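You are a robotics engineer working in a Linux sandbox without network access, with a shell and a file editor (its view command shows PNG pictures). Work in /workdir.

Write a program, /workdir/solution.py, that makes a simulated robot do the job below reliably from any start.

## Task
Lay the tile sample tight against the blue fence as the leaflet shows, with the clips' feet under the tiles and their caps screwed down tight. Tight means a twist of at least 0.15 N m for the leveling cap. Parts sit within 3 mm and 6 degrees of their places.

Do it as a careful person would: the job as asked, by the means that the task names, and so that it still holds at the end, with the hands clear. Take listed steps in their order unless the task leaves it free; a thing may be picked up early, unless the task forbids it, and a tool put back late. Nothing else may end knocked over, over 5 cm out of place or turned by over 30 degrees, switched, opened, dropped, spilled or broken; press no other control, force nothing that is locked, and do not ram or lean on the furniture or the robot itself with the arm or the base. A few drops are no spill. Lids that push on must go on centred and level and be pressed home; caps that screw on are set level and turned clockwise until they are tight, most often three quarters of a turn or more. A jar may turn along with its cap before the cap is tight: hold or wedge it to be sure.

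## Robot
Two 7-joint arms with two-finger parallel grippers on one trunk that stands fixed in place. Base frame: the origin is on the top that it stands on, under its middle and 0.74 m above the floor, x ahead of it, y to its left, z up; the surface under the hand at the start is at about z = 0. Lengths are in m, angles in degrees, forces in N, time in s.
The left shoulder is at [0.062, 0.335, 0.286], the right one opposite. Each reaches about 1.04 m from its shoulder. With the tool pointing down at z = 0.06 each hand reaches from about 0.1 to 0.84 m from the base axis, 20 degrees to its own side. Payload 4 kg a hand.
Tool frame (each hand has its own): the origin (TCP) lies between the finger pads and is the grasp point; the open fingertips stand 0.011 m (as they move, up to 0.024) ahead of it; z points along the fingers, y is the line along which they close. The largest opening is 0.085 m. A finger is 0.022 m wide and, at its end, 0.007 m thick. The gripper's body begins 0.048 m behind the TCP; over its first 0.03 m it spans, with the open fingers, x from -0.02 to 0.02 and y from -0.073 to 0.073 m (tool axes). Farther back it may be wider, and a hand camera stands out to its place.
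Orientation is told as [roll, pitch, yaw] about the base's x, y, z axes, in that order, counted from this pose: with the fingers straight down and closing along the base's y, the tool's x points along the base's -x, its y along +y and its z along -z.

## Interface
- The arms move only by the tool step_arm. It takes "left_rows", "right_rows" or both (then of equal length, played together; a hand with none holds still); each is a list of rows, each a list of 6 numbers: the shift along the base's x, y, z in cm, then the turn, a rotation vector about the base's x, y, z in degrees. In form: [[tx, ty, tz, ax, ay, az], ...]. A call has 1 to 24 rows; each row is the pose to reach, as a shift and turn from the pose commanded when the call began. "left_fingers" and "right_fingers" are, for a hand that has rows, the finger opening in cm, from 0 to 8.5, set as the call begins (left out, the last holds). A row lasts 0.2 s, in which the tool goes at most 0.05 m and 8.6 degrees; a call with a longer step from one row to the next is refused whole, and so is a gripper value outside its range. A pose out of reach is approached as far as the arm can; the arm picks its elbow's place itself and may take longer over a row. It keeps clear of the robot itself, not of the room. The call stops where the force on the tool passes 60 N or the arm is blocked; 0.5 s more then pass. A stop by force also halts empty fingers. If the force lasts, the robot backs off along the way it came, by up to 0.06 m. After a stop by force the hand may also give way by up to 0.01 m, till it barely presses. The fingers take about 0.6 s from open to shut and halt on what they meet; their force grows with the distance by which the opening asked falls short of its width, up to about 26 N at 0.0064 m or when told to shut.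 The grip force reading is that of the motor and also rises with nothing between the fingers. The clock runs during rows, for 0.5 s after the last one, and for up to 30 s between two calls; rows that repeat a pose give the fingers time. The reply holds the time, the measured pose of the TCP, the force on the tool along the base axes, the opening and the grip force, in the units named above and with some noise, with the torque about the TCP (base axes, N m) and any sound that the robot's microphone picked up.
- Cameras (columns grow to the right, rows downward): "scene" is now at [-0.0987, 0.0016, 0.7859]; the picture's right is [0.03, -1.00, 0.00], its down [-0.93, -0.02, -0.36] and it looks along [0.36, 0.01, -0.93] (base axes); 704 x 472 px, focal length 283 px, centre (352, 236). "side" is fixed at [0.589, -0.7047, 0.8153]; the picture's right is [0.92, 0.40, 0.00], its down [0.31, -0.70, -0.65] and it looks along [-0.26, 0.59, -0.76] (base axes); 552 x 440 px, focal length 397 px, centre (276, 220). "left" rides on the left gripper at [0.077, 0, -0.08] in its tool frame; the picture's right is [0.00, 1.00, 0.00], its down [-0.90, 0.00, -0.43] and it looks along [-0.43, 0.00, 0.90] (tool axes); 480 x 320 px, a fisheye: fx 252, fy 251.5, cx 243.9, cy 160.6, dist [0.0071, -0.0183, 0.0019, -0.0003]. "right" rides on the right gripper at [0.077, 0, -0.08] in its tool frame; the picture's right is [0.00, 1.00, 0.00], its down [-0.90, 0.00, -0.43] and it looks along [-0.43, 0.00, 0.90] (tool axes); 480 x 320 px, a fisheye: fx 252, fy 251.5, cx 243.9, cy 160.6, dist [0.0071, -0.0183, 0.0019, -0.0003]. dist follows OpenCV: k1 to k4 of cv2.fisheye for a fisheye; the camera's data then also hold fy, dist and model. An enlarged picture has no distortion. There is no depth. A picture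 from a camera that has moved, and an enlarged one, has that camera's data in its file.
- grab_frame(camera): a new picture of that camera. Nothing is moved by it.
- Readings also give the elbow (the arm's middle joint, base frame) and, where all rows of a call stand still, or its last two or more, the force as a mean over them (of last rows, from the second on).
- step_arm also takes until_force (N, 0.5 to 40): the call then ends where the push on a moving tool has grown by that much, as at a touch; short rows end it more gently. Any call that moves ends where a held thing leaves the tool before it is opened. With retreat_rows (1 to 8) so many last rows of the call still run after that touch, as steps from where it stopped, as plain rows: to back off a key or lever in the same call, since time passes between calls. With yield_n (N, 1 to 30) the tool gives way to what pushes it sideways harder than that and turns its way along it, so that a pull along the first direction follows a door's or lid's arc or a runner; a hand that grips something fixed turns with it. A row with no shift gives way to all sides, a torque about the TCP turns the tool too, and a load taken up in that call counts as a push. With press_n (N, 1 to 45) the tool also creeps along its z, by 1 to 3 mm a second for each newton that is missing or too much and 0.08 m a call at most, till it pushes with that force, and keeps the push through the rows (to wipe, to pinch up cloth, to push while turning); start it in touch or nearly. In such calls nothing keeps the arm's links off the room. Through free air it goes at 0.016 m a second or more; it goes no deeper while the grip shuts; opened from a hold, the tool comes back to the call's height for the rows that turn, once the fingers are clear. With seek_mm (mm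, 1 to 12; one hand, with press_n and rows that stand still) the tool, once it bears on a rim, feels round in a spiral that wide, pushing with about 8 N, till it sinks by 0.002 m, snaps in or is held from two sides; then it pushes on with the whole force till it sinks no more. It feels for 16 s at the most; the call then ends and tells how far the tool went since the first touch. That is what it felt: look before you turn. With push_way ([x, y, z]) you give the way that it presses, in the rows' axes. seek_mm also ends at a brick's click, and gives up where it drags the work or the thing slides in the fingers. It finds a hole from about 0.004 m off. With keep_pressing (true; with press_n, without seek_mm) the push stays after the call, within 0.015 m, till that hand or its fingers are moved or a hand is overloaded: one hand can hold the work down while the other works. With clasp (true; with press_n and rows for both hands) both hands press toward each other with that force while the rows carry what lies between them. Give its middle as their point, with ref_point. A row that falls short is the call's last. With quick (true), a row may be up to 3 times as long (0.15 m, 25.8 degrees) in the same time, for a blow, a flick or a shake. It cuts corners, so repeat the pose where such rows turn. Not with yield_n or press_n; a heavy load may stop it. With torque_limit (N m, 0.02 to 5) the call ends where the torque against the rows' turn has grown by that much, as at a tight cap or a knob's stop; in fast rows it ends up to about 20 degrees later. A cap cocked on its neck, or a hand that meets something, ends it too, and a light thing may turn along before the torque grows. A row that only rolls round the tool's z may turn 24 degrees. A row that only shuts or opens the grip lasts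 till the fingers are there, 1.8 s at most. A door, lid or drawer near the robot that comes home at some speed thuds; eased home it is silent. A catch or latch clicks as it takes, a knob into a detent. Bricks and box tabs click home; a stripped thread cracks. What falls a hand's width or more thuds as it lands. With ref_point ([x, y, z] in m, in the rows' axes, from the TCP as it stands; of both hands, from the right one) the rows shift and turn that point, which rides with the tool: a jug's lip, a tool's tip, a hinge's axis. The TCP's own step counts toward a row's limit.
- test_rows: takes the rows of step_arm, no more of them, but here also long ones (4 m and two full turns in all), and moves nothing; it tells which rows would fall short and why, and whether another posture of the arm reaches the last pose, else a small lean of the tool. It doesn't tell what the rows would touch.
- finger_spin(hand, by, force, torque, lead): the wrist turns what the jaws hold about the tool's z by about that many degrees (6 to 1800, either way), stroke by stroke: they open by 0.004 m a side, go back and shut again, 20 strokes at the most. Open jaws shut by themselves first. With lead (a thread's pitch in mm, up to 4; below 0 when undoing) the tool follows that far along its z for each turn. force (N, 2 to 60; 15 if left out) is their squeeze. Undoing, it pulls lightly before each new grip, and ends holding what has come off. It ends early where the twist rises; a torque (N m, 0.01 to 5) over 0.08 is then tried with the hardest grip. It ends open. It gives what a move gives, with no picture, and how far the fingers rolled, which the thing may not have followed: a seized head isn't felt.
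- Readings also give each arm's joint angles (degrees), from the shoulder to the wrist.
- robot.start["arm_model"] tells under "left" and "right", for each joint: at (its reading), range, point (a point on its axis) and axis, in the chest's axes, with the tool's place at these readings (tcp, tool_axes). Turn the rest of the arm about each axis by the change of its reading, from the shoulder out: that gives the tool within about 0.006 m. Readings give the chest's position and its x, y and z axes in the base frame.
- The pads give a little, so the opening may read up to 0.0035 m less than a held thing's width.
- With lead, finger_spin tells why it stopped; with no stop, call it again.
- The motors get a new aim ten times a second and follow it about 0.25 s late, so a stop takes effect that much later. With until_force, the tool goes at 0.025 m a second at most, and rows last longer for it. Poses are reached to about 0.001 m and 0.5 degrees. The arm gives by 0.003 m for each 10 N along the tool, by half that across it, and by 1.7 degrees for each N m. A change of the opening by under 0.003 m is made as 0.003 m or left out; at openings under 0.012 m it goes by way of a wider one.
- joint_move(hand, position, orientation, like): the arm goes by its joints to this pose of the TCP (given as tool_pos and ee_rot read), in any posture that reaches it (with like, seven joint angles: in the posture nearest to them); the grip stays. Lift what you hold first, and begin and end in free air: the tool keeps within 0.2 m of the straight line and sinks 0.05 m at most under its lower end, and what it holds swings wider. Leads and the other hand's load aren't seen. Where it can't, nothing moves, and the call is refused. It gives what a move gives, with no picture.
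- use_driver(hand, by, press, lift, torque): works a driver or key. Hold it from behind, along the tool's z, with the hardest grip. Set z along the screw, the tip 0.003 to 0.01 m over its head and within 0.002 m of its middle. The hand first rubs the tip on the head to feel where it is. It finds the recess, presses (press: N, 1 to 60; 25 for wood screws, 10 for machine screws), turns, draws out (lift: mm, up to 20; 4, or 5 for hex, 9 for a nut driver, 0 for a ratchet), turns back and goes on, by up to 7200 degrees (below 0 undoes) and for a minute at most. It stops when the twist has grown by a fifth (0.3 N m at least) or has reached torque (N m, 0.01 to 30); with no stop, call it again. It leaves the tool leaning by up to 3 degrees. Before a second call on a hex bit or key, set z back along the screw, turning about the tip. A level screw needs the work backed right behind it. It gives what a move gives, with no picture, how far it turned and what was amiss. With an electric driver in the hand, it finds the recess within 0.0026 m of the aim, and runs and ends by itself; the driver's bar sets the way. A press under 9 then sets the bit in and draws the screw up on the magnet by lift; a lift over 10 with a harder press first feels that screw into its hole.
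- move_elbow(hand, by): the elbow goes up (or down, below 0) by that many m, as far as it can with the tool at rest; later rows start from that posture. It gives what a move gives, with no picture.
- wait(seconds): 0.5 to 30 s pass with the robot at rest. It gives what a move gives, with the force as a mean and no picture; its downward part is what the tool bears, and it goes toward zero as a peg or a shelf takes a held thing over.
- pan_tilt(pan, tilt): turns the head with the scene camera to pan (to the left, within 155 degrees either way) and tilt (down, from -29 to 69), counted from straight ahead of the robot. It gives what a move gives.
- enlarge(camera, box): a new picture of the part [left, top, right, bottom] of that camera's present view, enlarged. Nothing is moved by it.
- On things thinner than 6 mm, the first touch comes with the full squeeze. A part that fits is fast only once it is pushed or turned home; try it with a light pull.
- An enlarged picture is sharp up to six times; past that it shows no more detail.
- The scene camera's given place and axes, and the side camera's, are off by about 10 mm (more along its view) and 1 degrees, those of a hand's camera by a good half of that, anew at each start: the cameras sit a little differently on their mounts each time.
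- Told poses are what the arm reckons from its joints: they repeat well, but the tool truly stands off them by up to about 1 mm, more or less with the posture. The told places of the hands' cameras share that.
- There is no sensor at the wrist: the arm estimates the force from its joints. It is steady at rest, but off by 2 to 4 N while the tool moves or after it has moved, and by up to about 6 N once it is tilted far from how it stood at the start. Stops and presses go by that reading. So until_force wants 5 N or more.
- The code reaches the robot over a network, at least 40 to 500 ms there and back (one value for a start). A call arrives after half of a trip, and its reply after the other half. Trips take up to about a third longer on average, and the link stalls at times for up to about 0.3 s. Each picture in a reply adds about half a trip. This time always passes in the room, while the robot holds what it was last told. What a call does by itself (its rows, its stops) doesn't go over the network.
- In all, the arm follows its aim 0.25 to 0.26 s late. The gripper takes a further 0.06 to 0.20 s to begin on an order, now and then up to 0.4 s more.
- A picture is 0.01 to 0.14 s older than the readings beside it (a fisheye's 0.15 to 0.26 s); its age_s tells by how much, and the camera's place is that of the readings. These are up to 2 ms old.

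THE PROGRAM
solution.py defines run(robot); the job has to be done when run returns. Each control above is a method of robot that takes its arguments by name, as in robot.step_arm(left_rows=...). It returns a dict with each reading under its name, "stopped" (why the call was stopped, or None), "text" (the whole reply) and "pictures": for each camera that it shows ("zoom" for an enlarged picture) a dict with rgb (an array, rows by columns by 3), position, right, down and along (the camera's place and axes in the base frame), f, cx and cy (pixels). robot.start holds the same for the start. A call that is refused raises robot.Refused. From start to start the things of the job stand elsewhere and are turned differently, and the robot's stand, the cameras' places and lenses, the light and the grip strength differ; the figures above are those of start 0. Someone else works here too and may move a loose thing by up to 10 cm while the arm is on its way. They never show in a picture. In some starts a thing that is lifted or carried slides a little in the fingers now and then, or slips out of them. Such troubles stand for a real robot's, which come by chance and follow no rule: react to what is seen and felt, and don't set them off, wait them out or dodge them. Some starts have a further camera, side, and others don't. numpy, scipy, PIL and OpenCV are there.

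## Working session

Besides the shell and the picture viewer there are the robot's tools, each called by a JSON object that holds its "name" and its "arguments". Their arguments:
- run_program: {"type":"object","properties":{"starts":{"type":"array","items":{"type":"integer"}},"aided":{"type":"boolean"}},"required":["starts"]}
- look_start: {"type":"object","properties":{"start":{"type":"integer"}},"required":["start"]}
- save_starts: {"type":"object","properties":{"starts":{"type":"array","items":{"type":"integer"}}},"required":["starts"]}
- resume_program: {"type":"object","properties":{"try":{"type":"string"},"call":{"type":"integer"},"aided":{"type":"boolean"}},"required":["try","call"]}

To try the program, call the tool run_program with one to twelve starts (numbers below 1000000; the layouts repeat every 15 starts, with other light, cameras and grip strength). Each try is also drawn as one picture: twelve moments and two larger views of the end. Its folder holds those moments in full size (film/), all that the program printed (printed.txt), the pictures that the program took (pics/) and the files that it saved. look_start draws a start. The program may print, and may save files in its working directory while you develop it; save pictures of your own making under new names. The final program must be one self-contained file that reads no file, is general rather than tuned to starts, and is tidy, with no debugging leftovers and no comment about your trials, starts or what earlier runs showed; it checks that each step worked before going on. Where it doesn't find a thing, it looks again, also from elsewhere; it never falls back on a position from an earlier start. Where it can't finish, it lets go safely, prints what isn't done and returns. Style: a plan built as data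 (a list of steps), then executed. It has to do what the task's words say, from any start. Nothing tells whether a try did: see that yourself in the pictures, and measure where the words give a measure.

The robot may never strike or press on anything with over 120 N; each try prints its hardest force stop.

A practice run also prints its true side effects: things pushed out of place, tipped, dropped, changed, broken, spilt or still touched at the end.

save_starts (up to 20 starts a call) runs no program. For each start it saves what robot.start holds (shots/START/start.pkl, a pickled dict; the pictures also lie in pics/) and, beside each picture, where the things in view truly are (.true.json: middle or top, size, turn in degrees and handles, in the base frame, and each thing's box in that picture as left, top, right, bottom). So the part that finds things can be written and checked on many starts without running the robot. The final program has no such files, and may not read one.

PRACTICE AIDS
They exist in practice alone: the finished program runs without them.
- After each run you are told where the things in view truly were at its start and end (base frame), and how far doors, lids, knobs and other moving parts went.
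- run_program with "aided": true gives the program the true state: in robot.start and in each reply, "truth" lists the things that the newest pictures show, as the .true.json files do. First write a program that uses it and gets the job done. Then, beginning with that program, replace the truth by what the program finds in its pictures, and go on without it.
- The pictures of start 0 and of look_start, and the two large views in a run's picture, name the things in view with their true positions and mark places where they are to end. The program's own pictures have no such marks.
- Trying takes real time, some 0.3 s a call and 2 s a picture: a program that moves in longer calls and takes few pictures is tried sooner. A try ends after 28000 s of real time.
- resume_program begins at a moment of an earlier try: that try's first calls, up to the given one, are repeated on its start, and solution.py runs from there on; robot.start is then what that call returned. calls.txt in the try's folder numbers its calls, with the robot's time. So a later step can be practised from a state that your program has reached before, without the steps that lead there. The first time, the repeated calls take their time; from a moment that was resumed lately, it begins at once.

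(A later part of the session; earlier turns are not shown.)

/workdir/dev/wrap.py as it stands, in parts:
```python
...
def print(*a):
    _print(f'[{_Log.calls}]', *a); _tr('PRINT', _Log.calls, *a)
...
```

View /workdir/runs/066_start514/film.png

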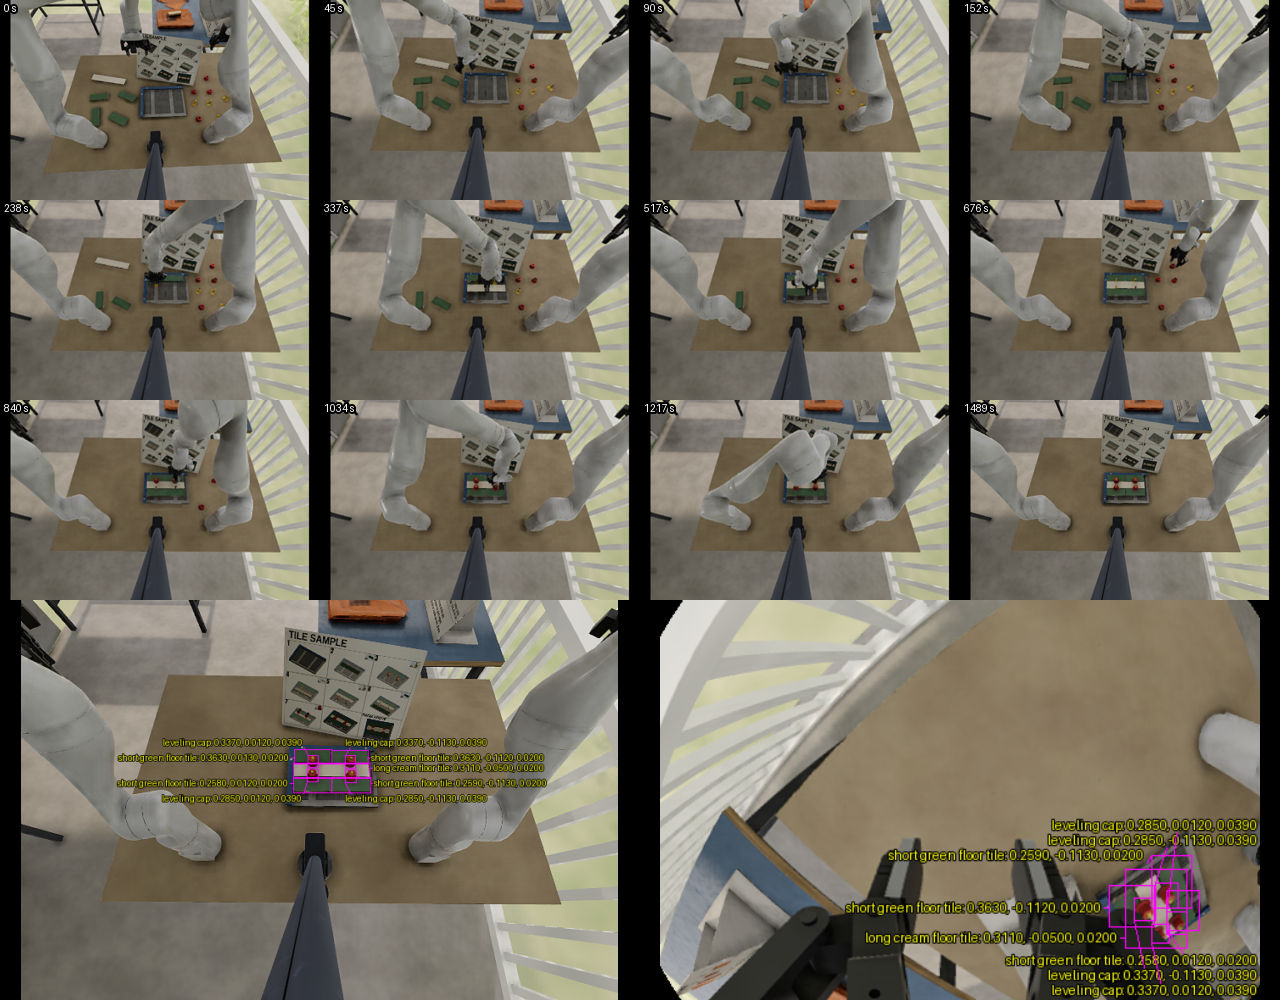

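```bash
cd /workdir && md5sum solution.py && for s in 065_start507 065_start508 065_start509 066_start510 066_start511 066_start512 066_start513 066_start514 066_start515 066_start516; do echo "== $s"; cat runs/$s/printed.txt; done; ls runs/066_start514 runs/066_start514/film
```

```text
dace7f89e7364ea22778173aebd3927c  solution.py
== 065_start507
Cap 1 is down and holds a twist of 0.29 N m.
Cap 2 is down and holds a twist of 0.34 N m.
Cap 3 is down and holds a twist of 0.27 N m.
Cap 4 is down and holds a twist of 0.26 N m.
The sample is laid and its caps are tight.
== 065_start508
Cap 1 is down and holds a twist of 0.34 N m.
Cap 2 is down and holds a twist of 0.27 N m.
Cap 3 is down and holds a twist of 0.30 N m.
Cap 4 is down and holds a twist of 0.29 N m.
The sample is laid and its caps are tight.
== 065_start509
Setback in "put on cap 3 and run it down": the cap is no longer where it was.
Cap 1 is down and holds a twist of 0.28 N m.
Cap 2 is down and holds a twist of 0.42 N m.
Cap 3 is down and holds a twist of 0.30 N m.
Cap 4 is down and holds a twist of 0.34 N m.
The sample is laid and its caps are tight.
== 066_start510
Cap 1 is down and holds a twist of 0.39 N m.
Cap 2 is down and holds a twist of 0.26 N m.
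Cap 3 is down and holds a twist of 0.28 N m.
Cap 4 is down and holds a twist of 0.31 N m.
The sample is laid and its caps are tight.
== 066_start511
Cap 1 is down and holds a twist of 0.28 N m.
Cap 2 is down and holds a twist of 0.38 N m.
Cap 3 is down and holds a twist of 0.43 N m.
Cap 4 is down and holds a twist of 0.28 N m.
The sample is laid and its caps are tight.
== 066_start512
Cap 1 is down and holds a twist of 0.28 N m.
Cap 2 is down and holds a twist of 0.29 N m.
Cap 3 is down and holds a twist of 0.31 N m.
Cap 4 is down and holds a twist of 0.29 N m.
The sample is laid and its caps are tight.
== 066_start513
Cap 1 is down and holds a twist of 0.28 N m.
Cap 2 is down and holds a twist of 0.40 N m.
Cap 3 is down and holds a twist of 0.30 N m.
Cap 4 is down and holds a twist of 0.31 N m.
The sample is laid and its caps are tight.
== 066_start514
Setback in "lay the cream tile": the cream tile is no longer where it was.
Setback in "lay green tile 1 of the last row": the green tile slipped out of the fingers.
Setback in "lay green tile 2 of the last row": the green tile slipped out of the fingers.
Cap 1 is down and holds a twist of 0.31 N m.
Cap 2 is down and holds a twist of 0.26 N m.
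Cap 3 is down and holds a twist of 0.32 N m.
Cap 4 is down and holds a twist of 0.29 N m.
The sample is laid and its caps are tight.
== 066_start515
Setback in "lay green tile 2 of the last row": the green tile lies askew in the hand.
Cap 1 is down and holds a twist of 0.30 N m.
Cap 2 is down and holds a twist of 0.31 N m.
Cap 3 is down and holds a twist of 0.26 N m.
Cap 4 is down and holds a twist of 0.26 N m.
The sample is laid and its caps are tight.
== 066_start516
Cap 1 is down and holds a twist of 0.26 N m.
Cap 2 is down and holds a twist of 0.26 N m.
Cap 3 is down and holds a twist of 0.30 N m.
Cap 4 is down and holds a twist of 0.35 N m.
The sample is laid and its caps are tight.
runs/066_start514:
calls.txt
film
film.png
pics
printed.txt
solution.py

runs/066_start514/film:
00_0s.png
01_45s.png
02_90s.png
03_152s.png
04_238s.png
05_337s.png
06_517s.png
07_676s.png
08_840s.png
09_1034s.png
10_1217s.png
11_1489s.png
```

```bash
cd /workdir && cat > /tmp/meas.py <<'EOF'
import numpy as np
# end truth as reported by run_program (x, y, turn)
R = {
510: dict(g=[(.258,.012,-90),(.258,-.112,90),(.363,-.113,-90),(.363,.012,90)], c=(.311,-.05,90), k=[(.337,.013,-91),(.284,.012,-92),(.284,-.113,-93),(.337,-.113,-91)], mid=(.311,-.05), h=180),
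511: dict(g=[(.257,.088,90),(.258,.213,-90),(.363,.088,90),(.363,.213,90)], c=(.311,.15,-90), k=[(.337,.212,89),(.284,.088,-93),(.337,.087,90),(.284,.212,-93)], mid=(.311,.15), h=180),
512: dict(g=[(.478,.176,-135),(.403,.251,45),(.39,.088,-135),(.315,.163,45)], c=(.396,.169,-135), k=[(.422,.232,43),(.46,.195,45),(.334,.144,-135),(.371,.107,43)], mid=(.397,.169), h=135),
513: dict(g=[(.363,-.312,-90),(.258,-.314,90),(.363,-.187,90),(.258,-.188,-90)], c=(.311,-.25,90), k=[(.284,-.188,-93),(.337,-.313,89),(.337,-.188,-90),(.284,-.313,87)], mid=(.311,-.25), h=180),
514: dict(g=[(.258,.012,89),(.259,-.113,-91),(.363,.013,90),(.363,-.112,90)], c=(.311,-.05,-90), k=[(.285,.012,88),(.337,-.113,-91),(.285,-.113,-91),(.337,.012,-90)], mid=(.311,-.05), h=180),
515: dict(g=[(.257,.113,90),(.258,-.013,-90),(.363,-.012,-90),(.363,.113,90)], c=(.311,.05,90), k=[(.337,.113,89),(.337,-.012,-90),(.284,-.012,-93),(.284,.113,-92)], mid=(.311,.05), h=180),
516: dict(g=[(.315,.162,45),(.389,.088,-135),(.403,.251,45),(.478,.176,-135)], c=(.396,.169,45), k=[(.459,.195,-136),(.334,.144,-138),(.371,.107,44),(.422,.232,-137)], mid=(.397,.169), h=135),
}
for s, r in R.items():
    h = np.radians(r['h']); v = np.array([np.cos(h), np.sin(h)]); u = np.array([-v[1], v[0]]); m = np.array(r['mid'])
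    def err(p, places):
        return min(np.linalg.norm(np.array(p[:2]) - q) for q in places) * 1000, abs((p[2] - (r['h'] + 90) + 90) % 180 - 90)
    G = [m + a * .052 * v + b * .0625 * u for a in (-1, 1) for b in (-1, 1)]
    K = [m + a * .026 * v + b * .0625 * u for a in (-1, 1) for b in (-1, 1)]
    e = [err(p, G) for p in r['g']] + [err(r['c'], [m])]
    k = [err(p, K) for p in r['k']]
    print(s, 'tiles max %.1f mm %d deg | clips max %.1f mm %d deg' % (max(a for a, _ in e), max(b for _, b in e), max(a for a, _ in k), max(b for _, b in k)))
EOF
python3 /tmp/meas.py; ls runs/066_start511/pics | tail -12; ls src; grep -n "^def \|^class \|^    def " solution.py | wc -l
```

```text
510 tiles max 1.1 mm 0 deg | clips max 1.1 mm 3 deg
511 tiles max 2.1 mm 0 deg | clips max 1.1 mm 3 deg
512 tiles max 1.8 mm 0 deg | clips max 0.9 mm 2 deg
513 tiles max 1.8 mm 0 deg | clips max 1.1 mm 3 deg
514 tiles max 1.1 mm 1 deg | clips max 0.5 mm 2 deg
515 tiles max 2.1 mm 0 deg | clips max 1.1 mm 3 deg
516 tiles max 1.8 mm 0 deg | clips max 0.9 mm 3 deg
795_left.json
795_left.png
798_zoom.json
798_zoom.png
867_zoom.json
867_zoom.png
870_left.json
870_left.png
890_left.json
890_left.png
898_left.json
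898_left.png
10_geometry.py
20_vision.py
30_room.py
40_arm.py
50_bench.py
60_handling.py
70_job.py
80_run.py
244
```

View /workdir/runs/066_start512/film.png

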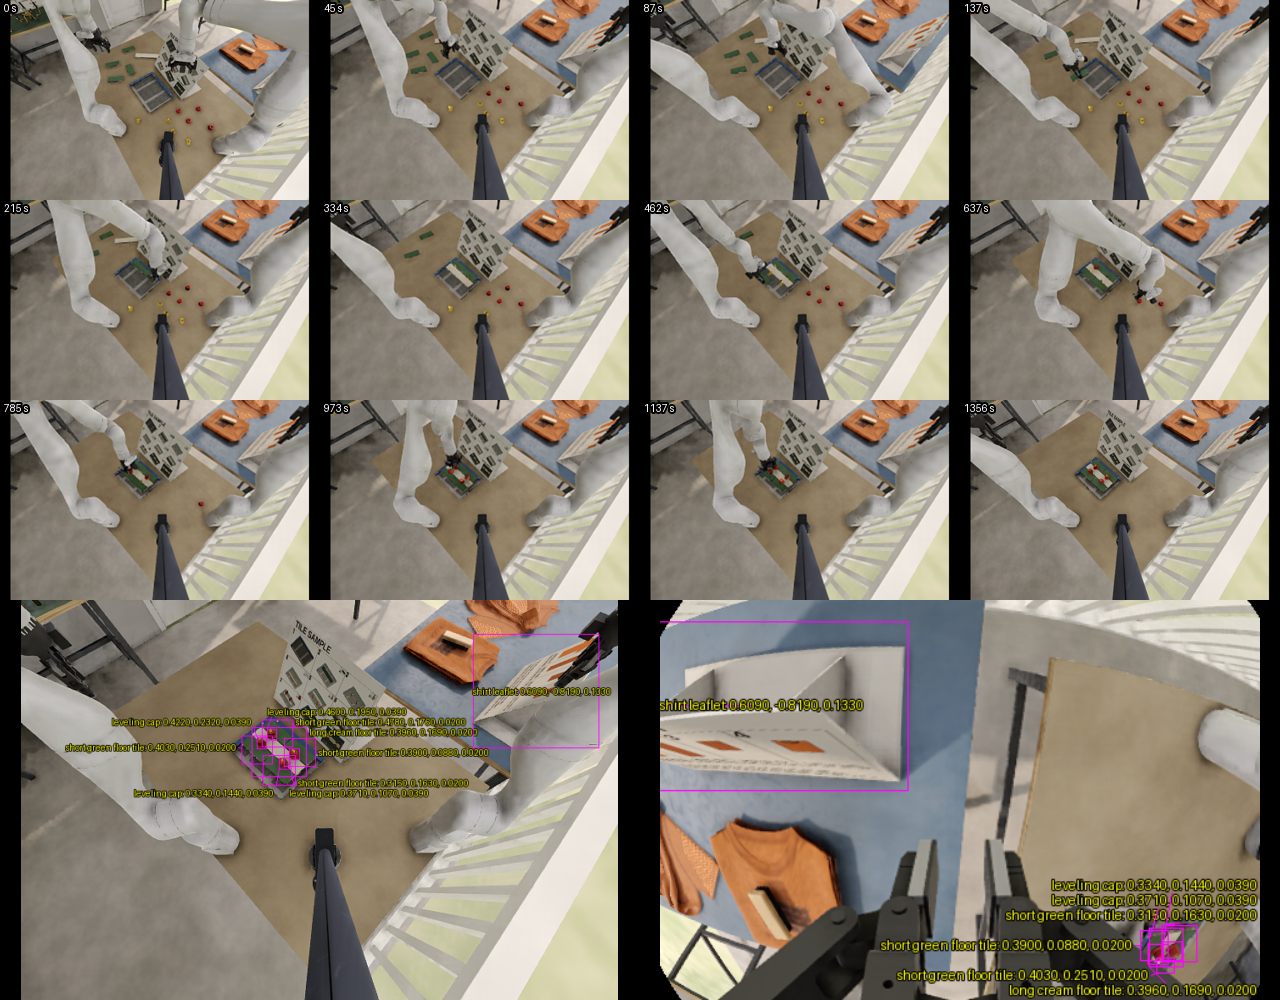

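```bash
cd /workdir && ls runs/066_start511/pics | awk -F_ '{print $1, $2}' | grep png | sort -n | tail -8; python3 /tmp/lint.py; python3 -m py_compile solution.py && echo compiled; grep -n "open(\|pickle\|truth\|imwrite\|np.save\|np.load\|import " solution.py; grep -n -i "trial\|earlier run\|debug\|start [0-9]\|layout" solution.py; cmp solution.py runs/066_start516/solution.py && echo same-as-run; sed -n 2380,2501p solution.py
```

```text
737 zoom.png
792 zoom.png
795 left.png
798 zoom.png
867 zoom.png
870 left.png
890 left.png
898 left.png
unused ['_']
long [] 2502
compiled
7:import collections
8:import contextlib
9:import copy
10:import functools
11:import itertools
12:from dataclasses import dataclass, replace
14:import cv2
15:import numpy as np
16:from scipy.optimize import least_squares
17:from scipy.spatial import cKDTree
18:from scipy.spatial.transform import Rotation
same-as-run
            # Weak fingers slip round the cap before they reach the full margin.
            slipping = sum(twist > SNUG for twist in twists) > 18
            if min(twists[-3:]) > TIGHT and (np.mean(twists[-3:]) > SURELY_TIGHT or slipping):
                break
        else:
            raise Setback("the cap doesn't get tight")
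        arm.rise()
        if self.inspect_cap(arm, place) > TILE_TOP + TOLERANCE:
            raise Setback("the cap is stuck short of the tiles")
        print(f"Cap {CAPS.index(place) + 1} is down and holds a twist of {np.mean(twists[-3:]):.2f} N m.")

    def finish(self):
        """Closes the joints, which open a little as the clips turn with their caps."""
        self.true_up(play=0.0)
        for arm in self.arms:
            self.park(arm)

    # Setbacks

    def recover(self):
        """Leaves both hands empty and off the work, and puts right what has fallen or is in the way."""
        self.let_go()
        if any(on_board(self.board, part.cloud, 0.1) for part in self.missing):
            safe = [None, *(place for place in self.laid if place.kind is CAP)]
            self.done = [step for step in self.done if step.place in safe]
        if self.laid and not self.missing:
            with contextlib.suppress(Setback):
                self.take_stock(apply(self.board, BOARD_MIDDLE))
        self.find_missing()
        self.tidy()

    def let_go(self):
        for arm in self.arms:
            if arm.dropped:
                self.missing.append(arm.dropped)
                arm.dropped = None
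            arm.aim = arm.pose
            if arm.load:
                arm.rise()
                self.put_aside(arm)
            elif not arm.parked:
                arm.fingers(min(0.085, arm.gap + 0.01))
                arm.rise()


# ------------------------------------------------------------------------------------- the plan

@dataclass(eq=False)
class Step:
    text: str
    action: object
    place: Place = None


def each(places, text, action):
    return [Step(text.format(n), action, place) for n, place in enumerate(places, 1)]


PLAN = [
    Step("look over the table", Job.survey),
    *each(FIRST_ROW, "lay green tile {} of the first row", Job.lay_tile),
    *each(FIRST_CLIPS, "slide clip {} under the first row", Job.set_clip),
    *each(MIDDLE_ROW, "lay the cream tile", Job.lay_tile),
    *each(LAST_CLIPS, "slide clip {} under the cream tile", Job.set_clip),
    *each(LAST_ROW, "lay green tile {} of the last row", Job.lay_tile),
    *each(CAPS, "put on cap {} and run it down", Job.put_on_cap),
    *each(CAPS, "screw cap {} tight", Job.tighten),
    Step("check the sample and clear the hands", Job.finish),
]
MOST_SETBACKS = 8       # in one step


def steps_left(job):
    return [step for step in PLAN if step not in job.done]


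def carry_out(job, step):
    step.action(job, *[step.place] * (step.place is not None))
    job.done.append(step)


def work(job):
    """Does the steps in their order. After a setback it puts things right, which may undo earlier steps."""
    setbacks, upset = collections.Counter(), False
    while steps_left(job):
        step = steps_left(job)[0]
        try:
            if upset:
                job.recover()
                upset = False
            else:
                carry_out(job, step)
        except (Setback, job.robot.Refused) as setback:
            print(f'Setback in "{step.text}": {setback}.')
            setbacks[step] += 1
            upset = True
            if setbacks[step] > MOST_SETBACKS:
                raise Trouble("it went wrong too often") from setback


def give_up(job, reason):
    """Says what isn't done, and leaves the hands empty and out of the way."""
    print(f"Giving up: {reason}.")
    print("Not done: " + "; ".join(step.text for step in steps_left(job)) + ".")
        job.let_go()
    for arm in job.arms:
            if arm.load:
                arm.lower(arm.held().cloud[:, 2].min())
                arm.release(min(0.085, arm.gap + 0.01))
            job.park(arm)


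def run(robot):
    job = Job(robot)
    try:
        work(job)
    except Exception as reason:
        give_up(job, reason)
    else:
        print("The sample is laid and its caps are tight.")
```

View /workdir/runs/066_start511/pics/898_left.png

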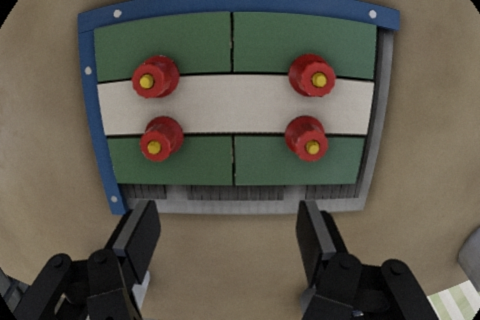

